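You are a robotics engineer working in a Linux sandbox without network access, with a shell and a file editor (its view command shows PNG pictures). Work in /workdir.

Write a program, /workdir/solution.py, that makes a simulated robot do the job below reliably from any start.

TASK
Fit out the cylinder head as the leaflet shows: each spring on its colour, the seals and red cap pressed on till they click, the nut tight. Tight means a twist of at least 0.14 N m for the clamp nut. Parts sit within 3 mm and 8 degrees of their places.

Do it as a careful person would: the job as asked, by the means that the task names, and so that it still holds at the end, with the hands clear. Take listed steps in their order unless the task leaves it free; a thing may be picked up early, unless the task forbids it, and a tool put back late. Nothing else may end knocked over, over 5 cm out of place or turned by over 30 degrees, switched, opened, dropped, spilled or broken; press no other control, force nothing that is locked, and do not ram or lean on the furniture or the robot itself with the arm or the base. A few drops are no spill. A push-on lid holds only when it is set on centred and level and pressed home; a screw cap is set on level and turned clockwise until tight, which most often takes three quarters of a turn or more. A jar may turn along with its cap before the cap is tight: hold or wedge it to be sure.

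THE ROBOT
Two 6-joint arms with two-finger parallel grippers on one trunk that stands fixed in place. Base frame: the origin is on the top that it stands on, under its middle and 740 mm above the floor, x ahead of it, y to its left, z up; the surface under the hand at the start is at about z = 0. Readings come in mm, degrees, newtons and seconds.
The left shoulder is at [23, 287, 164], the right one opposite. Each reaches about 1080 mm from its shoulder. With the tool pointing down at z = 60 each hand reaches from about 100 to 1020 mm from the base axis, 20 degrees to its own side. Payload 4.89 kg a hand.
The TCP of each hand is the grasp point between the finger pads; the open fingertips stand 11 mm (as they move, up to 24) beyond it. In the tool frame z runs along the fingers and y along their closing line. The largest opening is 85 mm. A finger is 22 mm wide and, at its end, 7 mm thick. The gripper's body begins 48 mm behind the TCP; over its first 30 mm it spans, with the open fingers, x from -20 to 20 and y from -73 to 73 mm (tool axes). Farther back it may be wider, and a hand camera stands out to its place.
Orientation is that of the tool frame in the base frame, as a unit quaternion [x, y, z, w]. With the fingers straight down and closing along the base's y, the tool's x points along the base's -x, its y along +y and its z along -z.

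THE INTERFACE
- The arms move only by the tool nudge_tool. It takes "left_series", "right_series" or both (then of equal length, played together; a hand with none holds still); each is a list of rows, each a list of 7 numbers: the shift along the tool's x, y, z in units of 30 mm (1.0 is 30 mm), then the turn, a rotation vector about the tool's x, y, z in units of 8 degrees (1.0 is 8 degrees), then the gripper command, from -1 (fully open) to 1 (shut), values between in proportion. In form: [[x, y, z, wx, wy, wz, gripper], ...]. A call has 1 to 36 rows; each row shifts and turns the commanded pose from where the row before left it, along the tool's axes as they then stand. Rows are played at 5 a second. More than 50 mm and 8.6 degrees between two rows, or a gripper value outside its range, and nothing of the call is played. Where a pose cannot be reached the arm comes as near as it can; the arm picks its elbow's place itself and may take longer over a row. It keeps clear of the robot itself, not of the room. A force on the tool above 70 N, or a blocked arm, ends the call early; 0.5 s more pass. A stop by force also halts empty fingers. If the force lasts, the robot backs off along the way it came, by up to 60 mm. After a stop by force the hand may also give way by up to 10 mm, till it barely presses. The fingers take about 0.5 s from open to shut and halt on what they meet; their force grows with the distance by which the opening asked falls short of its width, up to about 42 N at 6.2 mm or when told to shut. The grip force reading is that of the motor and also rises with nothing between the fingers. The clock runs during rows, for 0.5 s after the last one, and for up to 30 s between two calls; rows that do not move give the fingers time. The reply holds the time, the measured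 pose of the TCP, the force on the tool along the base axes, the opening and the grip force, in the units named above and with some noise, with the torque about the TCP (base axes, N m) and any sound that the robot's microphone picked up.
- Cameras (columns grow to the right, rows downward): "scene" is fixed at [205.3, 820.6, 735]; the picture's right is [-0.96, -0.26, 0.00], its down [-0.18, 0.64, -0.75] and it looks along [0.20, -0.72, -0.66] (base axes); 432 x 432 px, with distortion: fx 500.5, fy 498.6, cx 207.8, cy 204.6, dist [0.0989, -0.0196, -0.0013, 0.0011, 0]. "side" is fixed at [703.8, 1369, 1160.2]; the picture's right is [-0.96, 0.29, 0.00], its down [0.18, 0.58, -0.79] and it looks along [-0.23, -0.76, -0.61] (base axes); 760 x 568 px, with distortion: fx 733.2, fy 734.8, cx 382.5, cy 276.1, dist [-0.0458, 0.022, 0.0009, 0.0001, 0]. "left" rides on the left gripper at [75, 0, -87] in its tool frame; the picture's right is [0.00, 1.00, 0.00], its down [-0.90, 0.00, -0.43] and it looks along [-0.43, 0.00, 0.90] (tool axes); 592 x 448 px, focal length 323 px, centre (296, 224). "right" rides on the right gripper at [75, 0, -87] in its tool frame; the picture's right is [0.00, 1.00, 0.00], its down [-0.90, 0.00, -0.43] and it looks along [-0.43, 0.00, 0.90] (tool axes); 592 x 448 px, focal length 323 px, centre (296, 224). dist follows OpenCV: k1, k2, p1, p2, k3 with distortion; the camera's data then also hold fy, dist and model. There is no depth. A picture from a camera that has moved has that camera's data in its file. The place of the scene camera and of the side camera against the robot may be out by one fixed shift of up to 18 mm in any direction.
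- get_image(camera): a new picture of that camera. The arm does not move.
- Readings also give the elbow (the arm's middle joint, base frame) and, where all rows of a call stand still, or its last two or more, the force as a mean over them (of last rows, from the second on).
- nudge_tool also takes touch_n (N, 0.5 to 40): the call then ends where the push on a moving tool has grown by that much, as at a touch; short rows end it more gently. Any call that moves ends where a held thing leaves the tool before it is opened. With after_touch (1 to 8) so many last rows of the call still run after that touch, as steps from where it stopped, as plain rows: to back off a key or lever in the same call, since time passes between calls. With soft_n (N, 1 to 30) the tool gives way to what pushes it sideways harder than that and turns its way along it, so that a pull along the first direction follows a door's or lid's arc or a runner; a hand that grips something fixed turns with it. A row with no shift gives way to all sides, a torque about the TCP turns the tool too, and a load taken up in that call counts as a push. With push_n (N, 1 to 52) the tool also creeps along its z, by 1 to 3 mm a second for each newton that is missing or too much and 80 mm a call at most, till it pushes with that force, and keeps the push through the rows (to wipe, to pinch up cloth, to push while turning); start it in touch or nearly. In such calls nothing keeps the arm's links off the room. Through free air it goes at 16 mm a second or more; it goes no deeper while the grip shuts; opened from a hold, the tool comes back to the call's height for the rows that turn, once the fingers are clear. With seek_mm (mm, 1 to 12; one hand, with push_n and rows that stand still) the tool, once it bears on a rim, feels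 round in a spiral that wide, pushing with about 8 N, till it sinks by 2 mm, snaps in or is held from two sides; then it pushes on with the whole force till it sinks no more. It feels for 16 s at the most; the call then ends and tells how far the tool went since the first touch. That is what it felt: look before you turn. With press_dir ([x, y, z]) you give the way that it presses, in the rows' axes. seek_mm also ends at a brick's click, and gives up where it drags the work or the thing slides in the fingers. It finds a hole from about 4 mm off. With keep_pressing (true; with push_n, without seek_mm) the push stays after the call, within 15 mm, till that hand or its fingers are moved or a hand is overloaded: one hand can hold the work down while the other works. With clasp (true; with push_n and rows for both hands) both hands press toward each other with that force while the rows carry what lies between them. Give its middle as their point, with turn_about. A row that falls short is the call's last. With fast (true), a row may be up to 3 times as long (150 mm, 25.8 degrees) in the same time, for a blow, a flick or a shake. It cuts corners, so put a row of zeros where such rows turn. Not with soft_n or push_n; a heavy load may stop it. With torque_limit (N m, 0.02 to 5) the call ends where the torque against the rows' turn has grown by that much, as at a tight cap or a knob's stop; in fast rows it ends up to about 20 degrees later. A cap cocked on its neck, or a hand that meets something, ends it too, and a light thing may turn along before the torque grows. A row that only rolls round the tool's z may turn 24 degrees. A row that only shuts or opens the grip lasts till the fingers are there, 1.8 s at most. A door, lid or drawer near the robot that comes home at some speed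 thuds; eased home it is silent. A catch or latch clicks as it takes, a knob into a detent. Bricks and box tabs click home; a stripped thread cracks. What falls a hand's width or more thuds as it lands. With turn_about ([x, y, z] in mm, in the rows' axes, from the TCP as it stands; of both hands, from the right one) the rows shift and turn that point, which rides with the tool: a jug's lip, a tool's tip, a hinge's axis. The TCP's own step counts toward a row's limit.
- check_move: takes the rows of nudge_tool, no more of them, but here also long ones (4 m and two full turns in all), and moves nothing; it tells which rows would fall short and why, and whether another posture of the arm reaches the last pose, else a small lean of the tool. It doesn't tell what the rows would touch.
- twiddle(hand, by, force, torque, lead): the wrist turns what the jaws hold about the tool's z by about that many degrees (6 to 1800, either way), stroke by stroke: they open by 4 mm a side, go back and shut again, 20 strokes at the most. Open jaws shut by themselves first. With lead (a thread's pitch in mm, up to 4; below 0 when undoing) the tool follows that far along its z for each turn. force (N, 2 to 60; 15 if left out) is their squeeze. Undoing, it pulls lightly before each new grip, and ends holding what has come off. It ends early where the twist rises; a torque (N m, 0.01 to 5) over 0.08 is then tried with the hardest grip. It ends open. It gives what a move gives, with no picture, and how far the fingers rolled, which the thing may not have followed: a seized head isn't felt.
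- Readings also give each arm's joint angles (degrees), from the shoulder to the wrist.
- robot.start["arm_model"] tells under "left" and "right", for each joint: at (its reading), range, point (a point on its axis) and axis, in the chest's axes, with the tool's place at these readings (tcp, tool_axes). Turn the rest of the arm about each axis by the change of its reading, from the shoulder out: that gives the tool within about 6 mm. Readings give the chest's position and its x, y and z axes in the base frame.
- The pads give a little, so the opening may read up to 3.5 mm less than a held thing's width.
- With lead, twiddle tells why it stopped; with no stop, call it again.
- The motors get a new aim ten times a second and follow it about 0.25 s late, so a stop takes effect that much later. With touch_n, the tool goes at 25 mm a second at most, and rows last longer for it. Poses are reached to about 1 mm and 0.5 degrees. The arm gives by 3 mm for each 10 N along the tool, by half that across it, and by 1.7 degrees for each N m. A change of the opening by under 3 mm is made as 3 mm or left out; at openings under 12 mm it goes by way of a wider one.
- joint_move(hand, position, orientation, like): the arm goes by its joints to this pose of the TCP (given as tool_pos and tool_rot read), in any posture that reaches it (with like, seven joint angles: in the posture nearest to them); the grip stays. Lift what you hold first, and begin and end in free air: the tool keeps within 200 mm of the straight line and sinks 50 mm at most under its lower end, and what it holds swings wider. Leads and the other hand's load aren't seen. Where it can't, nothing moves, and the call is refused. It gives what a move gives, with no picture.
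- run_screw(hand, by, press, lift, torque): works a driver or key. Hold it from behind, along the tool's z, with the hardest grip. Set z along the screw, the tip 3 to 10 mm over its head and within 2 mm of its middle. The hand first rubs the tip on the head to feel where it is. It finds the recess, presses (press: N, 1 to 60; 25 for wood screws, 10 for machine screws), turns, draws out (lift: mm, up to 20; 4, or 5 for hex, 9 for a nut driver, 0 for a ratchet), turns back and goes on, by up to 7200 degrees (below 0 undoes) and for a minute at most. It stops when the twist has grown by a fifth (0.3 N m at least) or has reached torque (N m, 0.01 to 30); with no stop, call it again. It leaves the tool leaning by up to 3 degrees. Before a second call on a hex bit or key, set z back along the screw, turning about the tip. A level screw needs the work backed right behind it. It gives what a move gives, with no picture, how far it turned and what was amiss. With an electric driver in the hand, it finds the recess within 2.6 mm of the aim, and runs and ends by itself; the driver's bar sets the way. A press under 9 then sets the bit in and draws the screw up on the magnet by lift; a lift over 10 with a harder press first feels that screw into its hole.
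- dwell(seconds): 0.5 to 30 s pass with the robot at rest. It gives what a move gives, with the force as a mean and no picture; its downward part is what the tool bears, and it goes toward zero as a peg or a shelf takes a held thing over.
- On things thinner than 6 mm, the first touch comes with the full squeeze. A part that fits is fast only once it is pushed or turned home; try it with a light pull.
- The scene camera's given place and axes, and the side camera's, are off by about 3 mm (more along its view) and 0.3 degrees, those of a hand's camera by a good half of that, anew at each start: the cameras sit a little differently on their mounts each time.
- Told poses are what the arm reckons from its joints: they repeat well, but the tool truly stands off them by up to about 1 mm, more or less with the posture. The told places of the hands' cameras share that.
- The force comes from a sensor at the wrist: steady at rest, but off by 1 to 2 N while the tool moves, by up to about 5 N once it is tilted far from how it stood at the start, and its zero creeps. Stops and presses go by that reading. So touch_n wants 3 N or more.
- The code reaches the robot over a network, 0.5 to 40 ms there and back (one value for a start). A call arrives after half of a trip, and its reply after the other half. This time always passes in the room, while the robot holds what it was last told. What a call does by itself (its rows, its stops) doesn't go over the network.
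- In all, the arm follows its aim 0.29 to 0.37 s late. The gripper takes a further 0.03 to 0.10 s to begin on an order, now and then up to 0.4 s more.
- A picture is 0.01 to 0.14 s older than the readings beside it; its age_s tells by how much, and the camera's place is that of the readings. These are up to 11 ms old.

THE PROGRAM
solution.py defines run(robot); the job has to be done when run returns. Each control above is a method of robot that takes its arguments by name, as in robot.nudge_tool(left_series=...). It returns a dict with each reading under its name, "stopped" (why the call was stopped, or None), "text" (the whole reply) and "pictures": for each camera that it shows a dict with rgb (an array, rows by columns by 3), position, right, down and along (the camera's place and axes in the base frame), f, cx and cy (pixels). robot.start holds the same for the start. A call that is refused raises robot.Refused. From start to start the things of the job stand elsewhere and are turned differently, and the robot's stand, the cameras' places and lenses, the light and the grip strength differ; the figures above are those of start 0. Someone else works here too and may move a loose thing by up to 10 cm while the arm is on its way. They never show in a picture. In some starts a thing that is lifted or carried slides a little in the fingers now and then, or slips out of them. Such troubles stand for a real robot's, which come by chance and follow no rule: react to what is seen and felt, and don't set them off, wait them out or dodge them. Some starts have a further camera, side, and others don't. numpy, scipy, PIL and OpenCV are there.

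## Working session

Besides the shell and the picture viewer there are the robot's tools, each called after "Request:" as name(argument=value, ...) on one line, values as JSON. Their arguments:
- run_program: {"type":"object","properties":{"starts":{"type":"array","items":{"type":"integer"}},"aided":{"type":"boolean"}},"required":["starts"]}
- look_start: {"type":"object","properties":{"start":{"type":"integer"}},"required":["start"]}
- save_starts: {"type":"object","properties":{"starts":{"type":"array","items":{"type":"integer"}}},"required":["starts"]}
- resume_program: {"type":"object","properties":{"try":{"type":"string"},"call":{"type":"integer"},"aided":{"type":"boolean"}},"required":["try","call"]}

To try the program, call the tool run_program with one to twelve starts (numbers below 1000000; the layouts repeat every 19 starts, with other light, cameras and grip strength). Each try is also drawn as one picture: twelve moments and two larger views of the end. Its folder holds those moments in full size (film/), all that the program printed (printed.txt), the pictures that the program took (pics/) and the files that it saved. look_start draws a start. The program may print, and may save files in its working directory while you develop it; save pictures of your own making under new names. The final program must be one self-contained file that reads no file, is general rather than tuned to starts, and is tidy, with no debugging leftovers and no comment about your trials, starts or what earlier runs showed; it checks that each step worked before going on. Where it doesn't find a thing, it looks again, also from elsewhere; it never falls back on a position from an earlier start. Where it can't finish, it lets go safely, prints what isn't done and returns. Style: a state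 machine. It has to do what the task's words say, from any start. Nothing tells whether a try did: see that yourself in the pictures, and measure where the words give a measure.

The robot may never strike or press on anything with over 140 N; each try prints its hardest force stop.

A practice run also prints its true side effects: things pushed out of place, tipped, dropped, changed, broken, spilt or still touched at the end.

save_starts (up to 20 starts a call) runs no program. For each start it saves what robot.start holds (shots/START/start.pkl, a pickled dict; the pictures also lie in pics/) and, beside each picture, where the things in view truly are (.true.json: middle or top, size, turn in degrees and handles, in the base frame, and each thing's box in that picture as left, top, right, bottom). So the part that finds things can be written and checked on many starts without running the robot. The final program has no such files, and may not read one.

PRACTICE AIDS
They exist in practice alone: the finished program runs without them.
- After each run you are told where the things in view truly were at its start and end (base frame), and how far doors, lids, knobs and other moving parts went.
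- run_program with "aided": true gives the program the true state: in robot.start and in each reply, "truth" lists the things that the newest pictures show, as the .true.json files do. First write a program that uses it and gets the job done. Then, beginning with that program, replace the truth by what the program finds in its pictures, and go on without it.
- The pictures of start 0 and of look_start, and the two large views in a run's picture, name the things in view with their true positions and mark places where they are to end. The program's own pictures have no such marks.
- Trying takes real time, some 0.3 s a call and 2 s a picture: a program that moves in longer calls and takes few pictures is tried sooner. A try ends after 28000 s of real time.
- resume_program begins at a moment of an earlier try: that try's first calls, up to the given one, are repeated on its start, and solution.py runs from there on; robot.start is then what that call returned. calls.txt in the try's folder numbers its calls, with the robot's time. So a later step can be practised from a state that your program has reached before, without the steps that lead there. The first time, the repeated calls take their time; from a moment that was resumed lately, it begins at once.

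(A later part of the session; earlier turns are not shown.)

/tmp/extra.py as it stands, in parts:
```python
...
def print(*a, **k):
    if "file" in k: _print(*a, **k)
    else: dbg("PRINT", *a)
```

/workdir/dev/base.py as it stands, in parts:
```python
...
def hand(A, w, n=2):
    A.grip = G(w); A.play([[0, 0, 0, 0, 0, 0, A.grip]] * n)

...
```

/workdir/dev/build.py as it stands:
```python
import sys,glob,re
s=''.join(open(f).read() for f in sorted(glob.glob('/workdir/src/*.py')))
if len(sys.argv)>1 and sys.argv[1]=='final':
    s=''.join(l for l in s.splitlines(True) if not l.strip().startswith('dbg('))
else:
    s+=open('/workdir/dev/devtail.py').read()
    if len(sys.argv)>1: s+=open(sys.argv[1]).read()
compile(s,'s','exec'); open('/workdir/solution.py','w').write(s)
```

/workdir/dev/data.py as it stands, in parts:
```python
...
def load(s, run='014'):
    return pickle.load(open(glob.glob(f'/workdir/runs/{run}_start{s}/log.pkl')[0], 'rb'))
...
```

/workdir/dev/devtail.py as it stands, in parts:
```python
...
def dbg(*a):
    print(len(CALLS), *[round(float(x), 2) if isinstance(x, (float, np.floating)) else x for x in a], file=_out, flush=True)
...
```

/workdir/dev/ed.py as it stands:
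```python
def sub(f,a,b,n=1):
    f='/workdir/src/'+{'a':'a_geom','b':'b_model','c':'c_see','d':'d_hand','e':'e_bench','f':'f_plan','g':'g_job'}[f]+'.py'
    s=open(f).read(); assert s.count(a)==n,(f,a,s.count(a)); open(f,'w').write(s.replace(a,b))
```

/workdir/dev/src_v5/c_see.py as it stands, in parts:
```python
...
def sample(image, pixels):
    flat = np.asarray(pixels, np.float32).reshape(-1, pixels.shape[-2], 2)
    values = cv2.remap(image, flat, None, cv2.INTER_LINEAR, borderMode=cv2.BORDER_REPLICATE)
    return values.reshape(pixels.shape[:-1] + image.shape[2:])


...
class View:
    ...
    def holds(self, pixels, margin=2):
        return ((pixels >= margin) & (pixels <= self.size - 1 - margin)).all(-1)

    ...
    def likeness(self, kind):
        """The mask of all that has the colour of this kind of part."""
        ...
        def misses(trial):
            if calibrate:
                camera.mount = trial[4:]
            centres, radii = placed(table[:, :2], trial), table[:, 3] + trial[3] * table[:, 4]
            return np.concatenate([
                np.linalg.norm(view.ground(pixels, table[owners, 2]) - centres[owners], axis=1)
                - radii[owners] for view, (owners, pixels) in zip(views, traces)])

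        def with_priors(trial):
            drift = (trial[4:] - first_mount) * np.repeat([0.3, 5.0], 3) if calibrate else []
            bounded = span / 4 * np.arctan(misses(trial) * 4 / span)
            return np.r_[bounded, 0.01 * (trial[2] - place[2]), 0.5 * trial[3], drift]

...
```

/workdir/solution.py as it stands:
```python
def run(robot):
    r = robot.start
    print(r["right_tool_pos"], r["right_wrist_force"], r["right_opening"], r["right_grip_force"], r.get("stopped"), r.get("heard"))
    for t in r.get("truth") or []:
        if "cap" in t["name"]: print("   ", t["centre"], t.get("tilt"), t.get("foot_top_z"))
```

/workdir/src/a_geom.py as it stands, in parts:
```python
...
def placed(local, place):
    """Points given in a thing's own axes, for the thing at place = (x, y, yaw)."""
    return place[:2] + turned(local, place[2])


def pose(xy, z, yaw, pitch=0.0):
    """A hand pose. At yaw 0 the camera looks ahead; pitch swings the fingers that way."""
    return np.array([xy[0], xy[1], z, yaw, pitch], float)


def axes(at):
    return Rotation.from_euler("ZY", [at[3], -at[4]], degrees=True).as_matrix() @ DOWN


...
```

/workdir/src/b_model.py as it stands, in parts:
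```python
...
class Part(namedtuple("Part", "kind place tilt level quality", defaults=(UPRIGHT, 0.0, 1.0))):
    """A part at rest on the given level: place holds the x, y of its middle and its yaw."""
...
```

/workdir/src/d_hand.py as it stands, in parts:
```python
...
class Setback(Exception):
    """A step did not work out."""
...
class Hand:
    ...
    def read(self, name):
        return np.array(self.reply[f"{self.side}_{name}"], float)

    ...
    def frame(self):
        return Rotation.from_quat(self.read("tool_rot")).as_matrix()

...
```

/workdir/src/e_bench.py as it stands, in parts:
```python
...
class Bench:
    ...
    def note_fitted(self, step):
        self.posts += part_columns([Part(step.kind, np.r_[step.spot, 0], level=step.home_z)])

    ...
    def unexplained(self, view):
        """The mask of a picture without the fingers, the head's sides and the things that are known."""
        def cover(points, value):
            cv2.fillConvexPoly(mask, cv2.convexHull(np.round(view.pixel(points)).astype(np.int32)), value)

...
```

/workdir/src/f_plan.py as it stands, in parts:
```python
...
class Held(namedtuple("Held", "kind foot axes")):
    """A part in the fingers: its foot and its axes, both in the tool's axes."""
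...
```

Request:
resume_program(try="044_start48", call=778, aided=true)

```text
start 48: the program ran to its end; ended at 1190 s after 0 calls; force stops 0; side effects: vh cap is still touched; picture: runs/048_start48/film.png
truly, at the start (base frame, mm): inlet spring middle [333.0, 68.0, 22.0], turned -15.0 degrees; valve retainer middle [394.0, 274.0, 6.0], turned -37.0 degrees; inlet spring middle [469.0, 35.0, 22.0], turned -170.0 degrees; valve retainer middle [342.0, 378.0, 6.0], turned 112.0 degrees; exhaust spring middle [324.0, 187.0, 22.0], turned 177.0 degrees; valve retainer middle [398.0, 31.0, 6.0], turned 66.0 degrees; exhaust spring middle [126.0, -48.0, 22.0], turned -41.0 degrees; valve retainer middle [211.0, 245.0, 6.0], turned 169.0 degrees; pencil injector middle [450.0, -290.0, 76.0], turned -90.0 degrees; injector clamp middle [286.0, -289.0, 5.0], turned 116.0 degrees; stem seal middle [402.0, -232.0, 8.0], turned -129.0 degrees; stem seal middle [391.0, -503.0, 8.0], turned 68.0 degrees; stem seal middle [168.0, -257.0, 8.0], turned 36.0 degrees; stem seal middle [445.0, -451.0, 8.0], turned 151.0 degrees; clamp nut middle [256.0, -160.0, 7.0], turned 43.0 degrees; injector cap middle [520.0, -332.0, 9.0], turned -13.0 degrees
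truly, at the end (base frame, mm): inlet spring middle [338.0, -65.0, 82.0], turned 25.0 degrees; valve retainer middle [338.0, -135.0, 104.0], turned -42.0 degrees; inlet spring middle [402.0, -65.0, 82.0], turned -98.0 degrees; valve retainer middle [338.0, -65.0, 104.0], turned 102.0 degrees; exhaust spring middle [402.0, -135.0, 82.0], turned -164.0 degrees; valve retainer middle [402.0, -65.0, 104.0], turned 160.0 degrees; exhaust spring middle [338.0, -135.0, 82.0], turned -50.0 degrees; valve retainer middle [402.0, -135.0, 104.0], turned -166.0 degrees; pencil injector middle [370.0, -101.0, 82.0], turned -92.0 degrees; injector clamp middle [340.0, -101.0, 115.0], turned -91.0 degrees; clamp nut middle [308.0, -100.0, 127.0], turned 13.0 degrees; injector cap middle [519.0, -331.0, 74.0], turned -13.0 degrees; single cylinder head middle [370.0, -100.0, 68.0], turned -90.0 degrees; parts carton middle [710.0, 580.0, 35.0], turned -93.0 degrees
[519.7, -331.2, 93.6] [-0.3, 0.1, -0.1] 17.6 39.6 None None
    [519.0, -331.0, 74.0] 0 [65.0, 82.0]
```

View /workdir/dev/v.png

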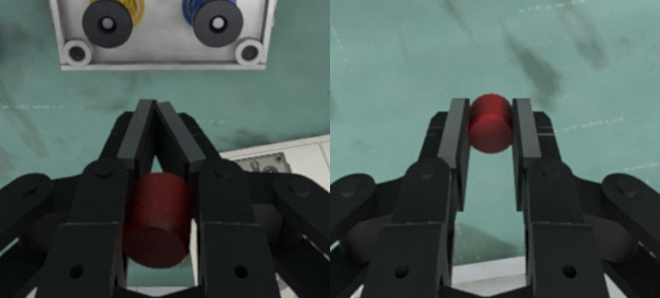

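```bash
cd /workdir/dev && cat skip.py | head -20; python - <<'E'
from ed import sub
sub('f','''class Held(namedtuple("Held", "kind foot axes")):
    """A part in the fingers: its foot and its axes, both in the tool's axes."""
''','''class Held(namedtuple("Held", "kind foot axes opening")):
    """A part in the fingers: its foot and its axes, both in the tool's axes, and the opening it was taken at."""
''')
sub('g','''        self.held = Held(part.kind, (part.foot - hand.position) @ hand.frame, hand.frame.T @ part.axes)
''','''        self.held = Held(part.kind, (part.foot - hand.position) @ hand.frame, hand.frame.T @ part.axes,
                         hand.read("opening"))
''')
sub('g','''        self.on_head, self.fastenings, self.foot_z = True, 0, step.rest_z
''','''        dbg("opening change", step.kind.name, hand.read("opening") - held.opening)
        if abs(hand.read("opening") - held.opening) > 1.4:
            raise Setback(f"the {step.kind.name} has shifted in the fingers")
        self.on_head, self.fastenings, self.foot_z = True, 0, step.rest_z
''')
sub('e','''            seen = view.holds(pixels) * sample(self.unexplained(view), pixels) * ~hidden
''','''            seen = view.holds(pixels) * sample(self.unexplained(view, kind), pixels) * ~hidden
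''')
sub('e','''    def unexplained(self, view):
        """The mask of a picture without the fingers, the head's sides and the things that are known."""
''','''    def unexplained(self, view, kind):
        """The mask of a picture without the fingers, the head's sides and the known things; none of these is red."""
''')
sub('e','''            cover(finger, 0)
        return mask
''','''            cover(finger, 0)
        return mask | view.likeness(kind) if kind.colour == "red" else mask
''')
sub('c','''        def misses(trial):
            if calibrate:
                camera.mount = trial[4:]
            centres, radii = placed(table[:, :2], trial), table[:, 3] + trial[3] * table[:, 4]
''','''        def misses(values):
            if calibrate:
                camera.mount = values[4:]
            centres, radii = placed(table[:, :2], values), table[:, 3] + values[3] * table[:, 4]
''')
sub('c','''        def with_priors(trial):
            drift = (trial[4:] - first_mount) * np.repeat([0.3, 5.0], 3) if calibrate else []
            bounded = span / 4 * np.arctan(misses(trial) * 4 / span)
            return np.r_[bounded, 0.01 * (trial[2] - place[2]), 0.5 * trial[3], drift]
''','''        def with_priors(values):
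            drift = (values[4:] - first_mount) * np.repeat([0.3, 5.0], 3) if calibrate else []
            bounded = span / 4 * np.arctan(misses(values) * 4 / span)
            return np.r_[bounded, 0.01 * (values[2] - place[2]), 0.5 * values[3], drift]
''')
E
grep -n "Held(\|unexplained" ../src/*.py *.py | cut -c1-120; cd .. && python dev/build.py
```

```text
_recover = Job.recover
def recover(self):
    r = _recover(self)
    if self.setbacks >= 3:
        dbg("SKIP", self.steps[0].kind.name)
        self.bench.parts = [p for p in self.bench.parts if p.quality > 0]
        self.steps.pop(0); self.setbacks = 0
    return r
Job.recover = recover
def print(*a, **k):
    if "file" not in k: dbg("PRINT", *a)
    else: _print(*a, **k)
../src/e_bench.py:134:    def unexplained(self, view, kind):
../src/e_bench.py:159:            seen = view.holds(pixels) * sample(self.unexplained(view, kind), pixels) * ~hidden
../src/f_plan.py:17:class Held(namedtuple("Held", "kind foot axes opening")):
../src/g_job.py:73:        self.held = Held(part.kind, (part.foot - hand.position) @ hand.frame, hand.frame.T @ part.axe
final_v6.py:888:    def unexplained(self, view):
final_v6.py:913:            seen = view.holds(pixels) * sample(self.unexplained(view), pixels) * ~hidden
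final_v6.py:949:class Held(namedtuple("Held", "kind foot axes")):
final_v6.py:1202:        self.held = Held(part.kind, (part.foot - hand.position) @ hand.frame, hand.frame.T @ part.axes)
```

Request:
run_program(starts=[48], aided=true)

```text
start 48: the program ran to its end; ended at 1258 s after 827 calls; force stops 0; side effects: none; picture: runs/049_start48/film.png
truly, at the start (base frame, mm): inlet spring middle [333.0, 68.0, 22.0], turned -15.0 degrees; valve retainer middle [394.0, 274.0, 6.0], turned -37.0 degrees; inlet spring middle [469.0, 35.0, 22.0], turned -170.0 degrees; valve retainer middle [342.0, 378.0, 6.0], turned 112.0 degrees; exhaust spring middle [324.0, 187.0, 22.0], turned 177.0 degrees; valve retainer middle [398.0, 31.0, 6.0], turned 66.0 degrees; exhaust spring middle [126.0, -48.0, 22.0], turned -41.0 degrees; valve retainer middle [211.0, 245.0, 6.0], turned 169.0 degrees; pencil injector middle [450.0, -290.0, 76.0], turned -90.0 degrees; injector clamp middle [286.0, -289.0, 5.0], turned 116.0 degrees; stem seal middle [402.0, -232.0, 8.0], turned -129.0 degrees; stem seal middle [391.0, -503.0, 8.0], turned 68.0 degrees; stem seal middle [168.0, -257.0, 8.0], turned 36.0 degrees; stem seal middle [445.0, -451.0, 8.0], turned 151.0 degrees; clamp nut middle [256.0, -160.0, 7.0], turned 43.0 degrees; injector cap middle [520.0, -332.0, 9.0], turned -13.0 degrees
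truly, at the end (base frame, mm): inlet spring middle [338.0, -65.0, 82.0], turned 25.0 degrees; valve retainer middle [402.0, -136.0, 104.0], turned -44.0 degrees; inlet spring middle [402.0, -65.0, 82.0], turned -98.0 degrees; valve retainer middle [338.0, -65.0, 104.0], turned 90.0 degrees; exhaust spring middle [402.0, -136.0, 82.0], turned -164.0 degrees; valve retainer middle [402.0, -65.0, 104.0], turned 156.0 degrees; exhaust spring middle [338.0, -135.0, 82.0], turned -46.0 degrees; valve retainer middle [338.0, -135.0, 104.0], turned -174.0 degrees; pencil injector middle [370.0, -100.0, 82.0], turned -90.0 degrees; injector clamp middle [339.0, -100.0, 115.0], turned -91.0 degrees; stem seal middle [402.0, -65.0, 77.0], turned 143.0 degrees; stem seal middle [338.0, -135.0, 77.0], turned 105.0 degrees; stem seal middle [338.0, -65.0, 77.0], turned 36.0 degrees; stem seal middle [402.0, -135.0, 77.0], turned 176.0 degrees; clamp nut middle [308.0, -100.0, 127.0], turned 11.0 degrees; injector cap middle [370.0, -100.0, 151.0], turned 1.0 degrees
```

```bash
cd /workdir && grep -h "opening change\|Setback" runs/049_start48/dbg.txt | cut -d' ' -f2- | tr '\n' ';'; echo; tail -22 runs/049_start48/dbg.txt | cut -c1-130; grep -n "calibrated" runs/049_start48/dbg.txt; cat dev/logs.py
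```

```text
opening change seal 0.0;opening change seal -0.3;opening change seal 0.0;opening change seal 0.0;opening change blue spring 0.0;opening change blue spring 0.0;opening change yellow spring 0.0;opening change yellow spring 0.0;opening change retainer 0.0;opening change retainer 0.0;opening change retainer 0.0;opening change retainer 0.0;opening change injector 0.0;opening change clamp 0.0;opening change nut 0.0;opening change cap 0.0;
781 state choose cap
781 state inspect cap
782 plan cap [ 521.45 -331.58  166.87] 0 Grasp(at=array([ 521.45, -331.58,   28.29,  346.87,    0.  ]), width=18, opening=np.float
785 recognised 0 [ 520.37 -332.15  166.87] 0.84
786 plan cap [ 520.32 -332.02  166.87] 0 Grasp(at=array([ 520.32, -332.02,   28.29,  346.87,    0.  ]), width=18, opening=np.float
786 state pick cap
796 gripped [-0.12 -0.18  0.21] 17.6 39.7 [0.1 0.3 0.3]
797 state carry cap
801 head [ 369.95 -100.18    0.15] 0.64
801 injector top [-0.42 -0.48  0.  ]
801 state insert cap
808 opening change cap 0.0
809 felt [0.41 0.37 0.2 ] [0.6 0.  1.4]
811 state fasten cap
811 state check_seat cap
820 top True [ 0.77 -0.14  0.8 ] 0.0
821    pushed 20 [-4.1 -2.2 20.1] [ 370.4 -100.7  183.7] 0.0
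823    heard: snap
823    pushed 30 [-6.1 -3.8 27.7] [ 370.4 -100.7  182.9] 0.0
824 top pressed True [ 0.67 -0.24 -0.1 ] [-0.4 -0.1  1. ]
825 state choose 
825 state finish 
2:38 calibrated left [370.28 -99.99   0.08] 0.92 [  -0.14  -30.37 -111.55    0.01    0.08    0.04]
3:55 calibrated right [ 370.43 -100.08    0.1 ] 0.89 [   1.48  -28.18 -109.37   -0.07    0.15   -0.04]
from lib import *
import json
from PIL import Image
def runviews(d):
    L=pickle.load(open(f'/workdir/runs/{d}/log.pkl','rb')); files=sorted(f for f in glob.glob(f'/workdir/runs/{d}/pics/*.png') if '/000_' not in f); files.sort(key=lambda f:int(f.split('/')[-1].split('_')[0]))
    assert len(L)==len(files),(len(L),len(files))
    for e,f in zip(L,files):
        e['file']=f
    return L
def getview(e):
    j=json.load(open(e['file'][:-4]+'.json')); cam=Camera.__new__(Camera); cam.__dict__.update(e['cam'])
    pic=dict(rgb=np.array(Image.open(e['file']).convert('RGB')),f=j['f'],cx=j['cx'],cy=j['cy'],right=e['told'][:,0],down=e['told'][:,1],along=e['told'][:,2])
    return View(pic,e['tcp'],cam,e['fingers'])
def crop(v,xyz,half_mm=20,size=110):
    c=v.pixel(np.array(xyz,float)); k=v.focal/np.linalg.norm(v.eye-xyz)*half_mm
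    M=np.array([[-2*k/size,0,c[0]+k],[0,-2*k/size,c[1]+k]])
    return cv2.warpAffine(v.rgb,M,(size,size),flags=cv2.INTER_CUBIC|cv2.WARP_INVERSE_MAP).clip(0,255).astype(np.uint8)
```

```bash
cd /workdir/dev && cat > mkresume.py <<'E'
import sys,pickle,glob,numpy as np
L=pickle.load(open('/workdir/runs/049_start48/log.pkl','rb'))
cams={e['side']:(e['cam']['mount'].tolist(),np.array(e['cam']['mat']).tolist()) for e in L}
st=pickle.load(open(sorted(glob.glob('/workdir/shots/*/start.pkl'))[0],'rb'))
model={s:{'point':[list(map(float,st['arm_model'][s]['point'][0]))]} for s in('left','right')}
open('/tmp/extra.py','w').write(f'''
CAMS, MODEL, MODE = {cams}, {model}, {sys.argv[1]!r}
_init = Job.__init__
def init(self, robot):
    robot.start = dict(robot.start, arm_model=MODEL, pictures={{s: robot.get_image(camera=s)["pictures"][s] for s in ("left", "right")}})
    _init(self, robot)
    for h in self.hands:
        h.camera.mount, h.camera.mat = map(np.array, CAMS[h.side])
    b = self.bench
    b.head, b.holder = np.array([370.3, -100.0, 0.1]), Part(HOLDER, np.array([450.0, -290, 0]))
    b.bare = (CELLS[..., 0] > 150) & (CELLS[..., 0] < 560) & (np.abs(CELLS[..., 1]) < 540)
    b.tall_gap = np.maximum(600 - CELLS[..., 0], 0).astype(np.float32)
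    while len(self.steps) > 1: b.note_fitted(self.steps.pop(0))
    self.surveyed, self.hand = True, self.hands[1]
    if MODE == "carry":
        self.hand.width = 0
        self.held = Held(CAP, np.array([0, 0, 28.3]), DOWN, 17.6)
        self.grasp = Grasp(pose((520, -332), 28.3, -13), 18, 32, None)
        self.survey = self.carry
    else:
        self.hand.width, self.survey = 27, self.choose
Job.__init__ = init
''')
E
python mkresume.py carry && cd .. && python dev/build.py /tmp/extra.py && echo ok
```

```text
ok
```

Request:
resume_program(try="044_start48", call=780, aided=true)

```text
start 48: the program ran to its end; ended at 1224 s after 26 calls; force stops 0; side effects: none; picture: runs/050_start48/film.png
truly, at the start (base frame, mm): inlet spring middle [333.0, 68.0, 22.0], turned -15.0 degrees; valve retainer middle [394.0, 274.0, 6.0], turned -37.0 degrees; inlet spring middle [469.0, 35.0, 22.0], turned -170.0 degrees; valve retainer middle [342.0, 378.0, 6.0], turned 112.0 degrees; exhaust spring middle [324.0, 187.0, 22.0], turned 177.0 degrees; valve retainer middle [398.0, 31.0, 6.0], turned 66.0 degrees; exhaust spring middle [126.0, -48.0, 22.0], turned -41.0 degrees; valve retainer middle [211.0, 245.0, 6.0], turned 169.0 degrees; pencil injector middle [450.0, -290.0, 76.0], turned -90.0 degrees; injector clamp middle [286.0, -289.0, 5.0], turned 116.0 degrees; stem seal middle [402.0, -232.0, 8.0], turned -129.0 degrees; stem seal middle [391.0, -503.0, 8.0], turned 68.0 degrees; stem seal middle [168.0, -257.0, 8.0], turned 36.0 degrees; stem seal middle [445.0, -451.0, 8.0], turned 151.0 degrees; clamp nut middle [256.0, -160.0, 7.0], turned 43.0 degrees; injector cap middle [520.0, -332.0, 9.0], turned -13.0 degrees
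truly, at the end (base frame, mm): inlet spring middle [338.0, -65.0, 82.0], turned 25.0 degrees; valve retainer middle [338.0, -135.0, 104.0], turned -42.0 degrees; inlet spring middle [402.0, -65.0, 82.0], turned -98.0 degrees; valve retainer middle [338.0, -65.0, 104.0], turned 102.0 degrees; exhaust spring middle [402.0, -135.0, 82.0], turned -164.0 degrees; valve retainer middle [402.0, -65.0, 104.0], turned 160.0 degrees; exhaust spring middle [338.0, -135.0, 82.0], turned -50.0 degrees; valve retainer middle [402.0, -135.0, 104.0], turned -166.0 degrees; pencil injector middle [370.0, -100.0, 82.0], turned -92.0 degrees; injector clamp middle [340.0, -101.0, 115.0], turned -91.0 degrees; clamp nut middle [308.0, -100.0, 127.0], turned 13.0 degrees; injector cap middle [370.0, -100.0, 151.0], turned -1.0 degrees; parts carton middle [710.0, 580.0, 35.0], turned -93.0 degrees
```

```bash
cd /workdir && cut -c1-150 runs/050_start48/dbg.txt
```

```text
2 state carry cap
5 head [ 370.12 -100.19    0.15] 0.6
5 injector top [-0.05 -0.48  0.  ]
5 state insert cap
12 opening change cap 0.0
13 felt [ 0.58  0.33 -0.2 ] [0.1 0.2 1.7]
15 state fasten cap
15 state check_seat cap
19 top True [0.54 0.37 0.8 ] 0.0
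20    pushed 20 [-3.7 -2.4 18.7] [ 370.9 -100.   183.8] 0.0
22    heard: snap
22    pushed 30 [-5.4 -3.4 28. ] [ 371.  -100.3  182.7] 0.0
23 top pressed True [ 0.84  0.27 -0.3 ] [-0.2 -0.3  0.8]
24 state choose 
24 state finish 
```

```bash
cd /workdir && ls runs/050_start48/pics | head; sed -n '776,790p' runs/050_start48/calls.txt | tr '\n' ';'; python - <<'E'
import cv2,glob,numpy as np
fs=sorted(glob.glob('/workdir/runs/050_start48/pics/*_right.png'))
print(fs)
cv2.imwrite('/workdir/dev/v.png',np.hstack([cv2.imread(f)[150:,130:460] for f in fs[-3:]]))
E
```

```text
840_left.json
840_left.png
841_right.json
841_right.png
844_right.json
844_right.png
776 1186.4 s nudge_tool;777 1187.9 s nudge_tool;778 1190.0 s nudge_tool;779 1190.1 s check_move;780 1193.4 s nudge_tool;781 1193.4 s get_image;782 1193.4 s get_image;783 1193.5 s check_move;784 1194.6 s nudge_tool;785 1194.6 s get_image;786 1196.0 s nudge_tool;787 1197.1 s nudge_tool;788 1198.2 s nudge_tool;789 1199.3 s nudge_tool;790 1200.4 s nudge_tool;['/workdir/runs/050_start48/pics/841_right.png', '/workdir/runs/050_start48/pics/844_right.png']
```

View /workdir/dev/v.png

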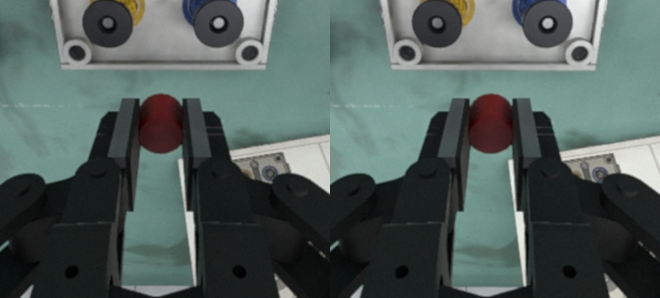

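Request:
resume_program(try="044_start48", call=783, aided=true)

```text
start 48: the program ran to its end; ended at 1406 s after 160 calls; force stops 0; side effects: none; picture: runs/051_start48/film.png
truly, at the start (base frame, mm): inlet spring middle [333.0, 68.0, 22.0], turned -15.0 degrees; valve retainer middle [394.0, 274.0, 6.0], turned -37.0 degrees; inlet spring middle [469.0, 35.0, 22.0], turned -170.0 degrees; valve retainer middle [342.0, 378.0, 6.0], turned 112.0 degrees; exhaust spring middle [324.0, 187.0, 22.0], turned 177.0 degrees; valve retainer middle [398.0, 31.0, 6.0], turned 66.0 degrees; exhaust spring middle [126.0, -48.0, 22.0], turned -41.0 degrees; valve retainer middle [211.0, 245.0, 6.0], turned 169.0 degrees; pencil injector middle [450.0, -290.0, 76.0], turned -90.0 degrees; injector clamp middle [286.0, -289.0, 5.0], turned 116.0 degrees; stem seal middle [402.0, -232.0, 8.0], turned -129.0 degrees; stem seal middle [391.0, -503.0, 8.0], turned 68.0 degrees; stem seal middle [168.0, -257.0, 8.0], turned 36.0 degrees; stem seal middle [445.0, -451.0, 8.0], turned 151.0 degrees; clamp nut middle [256.0, -160.0, 7.0], turned 43.0 degrees; injector cap middle [520.0, -332.0, 9.0], turned -13.0 degrees
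truly, at the end (base frame, mm): inlet spring middle [338.0, -65.0, 82.0], turned 25.0 degrees; valve retainer middle [338.0, -135.0, 104.0], turned -42.0 degrees; inlet spring middle [402.0, -65.0, 82.0], turned -98.0 degrees; valve retainer middle [338.0, -65.0, 104.0], turned 102.0 degrees; exhaust spring middle [402.0, -135.0, 82.0], turned -164.0 degrees; valve retainer middle [402.0, -65.0, 104.0], turned 160.0 degrees; exhaust spring middle [338.0, -135.0, 82.0], turned -50.0 degrees; valve retainer middle [402.0, -135.0, 104.0], turned -166.0 degrees; pencil injector middle [370.0, -100.0, 82.0], turned -92.0 degrees; injector clamp middle [340.0, -101.0, 115.0], turned -91.0 degrees; clamp nut middle [308.0, -100.0, 127.0], turned 13.0 degrees; injector cap middle [370.0, -100.0, 151.0], turned -148.0 degrees; parts carton middle [710.0, 580.0, 35.0], turned -93.0 degrees
Setback: the cap has shifted in the fingers
```

```bash
cd /workdir && grep -v "plan\|head \[" runs/051_start48/dbg.txt | cut -c1-70 | sed 's/state //' | tr '\n' ';'; cd dev && python mkresume.py search && cd .. && python dev/build.py /tmp/extra.py
```

```text
2 carry cap;5 injector top [-0.11 -0.49  0.  ];5 insert cap;12 opening change cap -2.5;12 PRINT Setback: the cap has shifted in the fingers;12 recover cap;13 put_back cap;13 put_down cap;15 set down at [ 330.   -280.     28.4     0.34    0.  ];19 put down [ 0.1  0.3 -4.7 -0.  -0. ];22 choose cap;22 inspect cap;26 recognised 90 [ 331.13 -276.83   88.84] 0.77;27 pick cap;38 gripped [ 0.17  0.33 -0.24] 18.0 39.7 [0.  0.1 0. ];39 put_down cap;41 set down at [ 330.15 -280.28   27.99  -31.13    0.  ];45 put down [ 0.25 -0.12 -0.19  0.39 -0.28];48 choose cap;48 inspect cap;52 recognised 90 [ 330.24 -279.84  149.24] 0.8;58 recognised 90 [ 330.71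 -280.58  147.74] 0.84;61 pick cap;72 gripped [-0.11 -0.92 -0.34] 18.0 39.7 [0.1 0.5 0.4];73 put_down cap;75 set down at [ 359.4  -370.64   27.93  -62.41    0.  ];79 put down [ 0.7  -0.06 -0.23 -0.01 -0.04];82 choose cap;82 inspect cap;86 recognised 90 [ 359.24 -369.6   296.23] 0.77;90 recognised 90 [ 358.36 -369.22  476.23] 0.79;94 recognised 90 [ 359.17 -369.81  659.23] 0.78;99 recognised 90 [ 358.82 -369.59  837.73] 0.82;100 pick cap;108 gripped [0.26 0.41 0.13] 17.6 40.3 [0.4 0.2 1. ];109 put_down cap;111 set down at [ 367.74 -383.88   22.89  -62.44  -55.  ];115 put down [-0.14 -0.62  0.01 -0.03 -0.01];118 choose cap;118 inspect cap;122 recognised 0 [ 361.48 -373.99 -242.63] 0.86;123 pick cap;135 gripped [-0.53 -0.63 -0.69] 17.6 39.6 [0.1 0.3 0.5];136 carry cap;139 injector top [-0.06 -0.55  0.  ];139 insert cap;145 opening change cap 0.0;146 felt [0.19 0.29 0.09] [0.3 0.  1.7];148 fasten cap;148 check_seat cap;152 top True [0.05 0.14 0.8 ] 0.0;153    pushed 20 [-2.3 -0.3 17.9] [ 370.3 -100.4  183.8] 0.0;155    heard: snap;155    pushed 30 [-4.3 -1.  27.6] [ 370.1 -100.5  182.7] 0.0;156 top pressed True [-0.05  0.04 -0.3 ] [-0.6 -0.4  1.7];157 choose ;157 finish ;
```

Request:
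resume_program(try="044_start48", call=798, aided=true)

```text
start 48: the program ran to its end; ended at 1498 s after 235 calls; force stops 0; side effects: none; picture: runs/052_start48/film.png
truly, at the start (base frame, mm): inlet spring middle [333.0, 68.0, 22.0], turned -15.0 degrees; valve retainer middle [394.0, 274.0, 6.0], turned -37.0 degrees; inlet spring middle [469.0, 35.0, 22.0], turned -170.0 degrees; valve retainer middle [342.0, 378.0, 6.0], turned 112.0 degrees; exhaust spring middle [324.0, 187.0, 22.0], turned 177.0 degrees; valve retainer middle [398.0, 31.0, 6.0], turned 66.0 degrees; exhaust spring middle [126.0, -48.0, 22.0], turned -41.0 degrees; valve retainer middle [211.0, 245.0, 6.0], turned 169.0 degrees; pencil injector middle [450.0, -290.0, 76.0], turned -90.0 degrees; injector clamp middle [286.0, -289.0, 5.0], turned 116.0 degrees; stem seal middle [402.0, -232.0, 8.0], turned -129.0 degrees; stem seal middle [391.0, -503.0, 8.0], turned 68.0 degrees; stem seal middle [168.0, -257.0, 8.0], turned 36.0 degrees; stem seal middle [445.0, -451.0, 8.0], turned 151.0 degrees; clamp nut middle [256.0, -160.0, 7.0], turned 43.0 degrees; injector cap middle [520.0, -332.0, 9.0], turned -13.0 degrees
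truly, at the end (base frame, mm): inlet spring middle [338.0, -65.0, 82.0], turned 25.0 degrees; valve retainer middle [338.0, -135.0, 104.0], turned -42.0 degrees; inlet spring middle [402.0, -65.0, 82.0], turned -98.0 degrees; valve retainer middle [338.0, -65.0, 104.0], turned 102.0 degrees; exhaust spring middle [402.0, -135.0, 82.0], turned -164.0 degrees; valve retainer middle [402.0, -65.0, 104.0], turned 160.0 degrees; exhaust spring middle [338.0, -135.0, 82.0], turned -50.0 degrees; valve retainer middle [402.0, -135.0, 104.0], turned -166.0 degrees; pencil injector middle [370.0, -100.0, 82.0], turned -92.0 degrees; injector clamp middle [340.0, -100.0, 115.0], turned -90.0 degrees; clamp nut middle [308.0, -100.0, 127.0], turned 13.0 degrees; injector cap middle [370.0, -100.0, 151.0], turned -171.0 degrees; parts carton middle [710.0, 580.0, 35.0], turned -93.0 degrees
Setback: the right arm finds no way to its goal
Setback: the right arm finds no way to its goal
```

```bash
cd /workdir && grep -v "head \[" runs/052_start48/dbg.txt | cut -c1-150 | sed 's/state //' | head -50
```

```text
2 choose cap
2 search cap
84 stray 6 0 [ 351.3 -101.   130.5] 0.0 0.84
84 choose cap
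84 inspect cap
85 plan cap [ 351.3 -101.     0. ] 0 Grasp(at=array([ 351.3 , -101.  ,  150.19,    0.  ,    0.  ]), width=18, opening=np.float64(32.0), swing=0)
85 pick cap
100 gripped [0.6  0.1  0.11] 17.3 39.6 [-0.1 -0.1  0.5]
101 put_down cap
103 set down at [ 180.76 -129.86   28.47    0.      0.  ]
107 put down [-0.16  0.16  1.73 -0.    0.34]
110 choose cap
110 inspect cap
111 plan cap [ 179.96 -129.84   -0.  ] 0 Grasp(at=array([ 179.96, -129.84,   28.29,   45.  ,    0.  ]), width=18, opening=np.float64(32.0), swing=None
114 recognised 90 [ 182.81 -129.82  270.  ] 0.81
115 plan cap [ 182.81 -129.82  270.  ] 90 Grasp(at=array([ 182.81, -129.82,   28.24,  450.  ,    0.  ]), width=18, opening=np.float64(32.0000000000000
115 pick cap
130 gripped [-0.31 -0.08 -0.64] 17.6 39.9 [ 0.  -0.2  0.4]
131 put_down cap
135 set down at [ 179.71 -130.16   27.59  119.68    0.  ]
139 put down [   0.59    0.16    0.01 -359.93    0.03]
142 choose cap
142 inspect cap
143 plan cap [ 180.59 -129.83  -60.42] 90 Grasp(at=array([ 184.7 , -137.07,   26.57,  119.58,   25.  ]), width=18, opening=np.float64(32.0), swing=-80
146 recognised 90 [ 179.97 -130.64  119.58] 0.76
147 plan cap [ 179.97 -130.64  119.58] 90 Grasp(at=array([ 175.86, -123.4 ,   26.57,  299.58,   25.  ]), width=18, opening=np.float64(32.0000000000000
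150 recognised 90 [ 180.66 -130.75  299.58] 0.77
151 plan cap [ 180.66 -130.75  299.58] 90 Grasp(at=array([ 184.77, -137.99,   26.57,  479.58,   25.  ]), width=18, opening=np.float64(32.0000000000000
154 recognised 90 [ 179.94 -129.74  296.58] 0.75
157 plan cap [ 179.94 -129.74  296.58] 90 Grasp(at=array([ 179.94, -129.74,   28.24,  476.58,    0.  ]), width=18, opening=np.float64(32.0000000000000
160 recognised 90 [ 179.88 -130.25  301.08] 0.8
161 plan cap [ 179.88 -130.25  301.08] 90 Grasp(at=array([ 184.18, -137.38,   26.57,  481.08,   25.  ]), width=18, opening=np.float64(32.0), swing=-80
161 pick cap
167 gripped [ 0.32 -0.22  0.13] 18.0 39.4 [-0.3  0.5  0. ]
168 put_down cap
174 set down at [ 164.21 -130.14   22.89 -178.78  -55.  ]
178 put down [ 0.49  0.04  0.11 -0.29  0.08]
181 choose cap
181 inspect cap
184 plan cap [ 180.47 -130.04    0.95] 0 Grasp(at=array([ 180.47, -130.04,   28.29,   60.95,    0.  ]), width=18, opening=np.float64(32.0), swing=None
184 PRINT Setback: the right arm finds no way to its goal
184 recover cap
186 choose cap
186 inspect cap
190 plan cap [ 180.47 -130.04    0.95] 0 Grasp(at=array([ 180.47, -130.04,   28.29,  120.95,    0.  ]), width=18, opening=np.float64(32.0), swing=None
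190 PRINT Setback: the right arm finds no way to its goal
190 recover cap
192 choose cap
192 inspect cap
200 plan cap [ 180.47 -130.04    0.95] 0 Grasp(at=array([ 180.47, -130.04,   28.29,  180.95,    0.  ]), width=18, opening=np.float64(32.0), swing=None
```

```bash
cd /workdir && python dev/build.py final && cp solution.py dev/final_v7.py && grep -c "dbg\|pickle\|truth\|trial" solution.py; awk 'length>120' solution.py; diff dev/final_v6.py solution.py | grep '^>' | cut -c1-130
```

```text
0
>         def misses(values):
>                 camera.mount = values[4:]
>             centres, radii = placed(table[:, :2], values), table[:, 3] + values[3] * table[:, 4]
>         def with_priors(values):
>             drift = (values[4:] - first_mount) * np.repeat([0.3, 5.0], 3) if calibrate else []
>             bounded = span / 4 * np.arctan(misses(values) * 4 / span)
>             return np.r_[bounded, 0.01 * (values[2] - place[2]), 0.5 * values[3], drift]
>     def unexplained(self, view, kind):
>         """The mask of a picture without the fingers, the head's sides and the known things; none of these is red."""
>         return mask | view.likeness(kind) if kind.colour == "red" else mask
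>             seen = view.holds(pixels) * sample(self.unexplained(view, kind), pixels) * ~hidden
> class Held(namedtuple("Held", "kind foot axes opening")):
>     """A part in the fingers: its foot and its axes, both in the tool's axes, and the opening it was taken at."""
>         self.held = Held(part.kind, (part.foot - hand.position) @ hand.frame, hand.frame.T @ part.axes,
>                          hand.read("opening"))
>         if abs(hand.read("opening") - held.opening) > 1.4:
>             raise Setback(f"the {step.kind.name} has shifted in the fingers")
```

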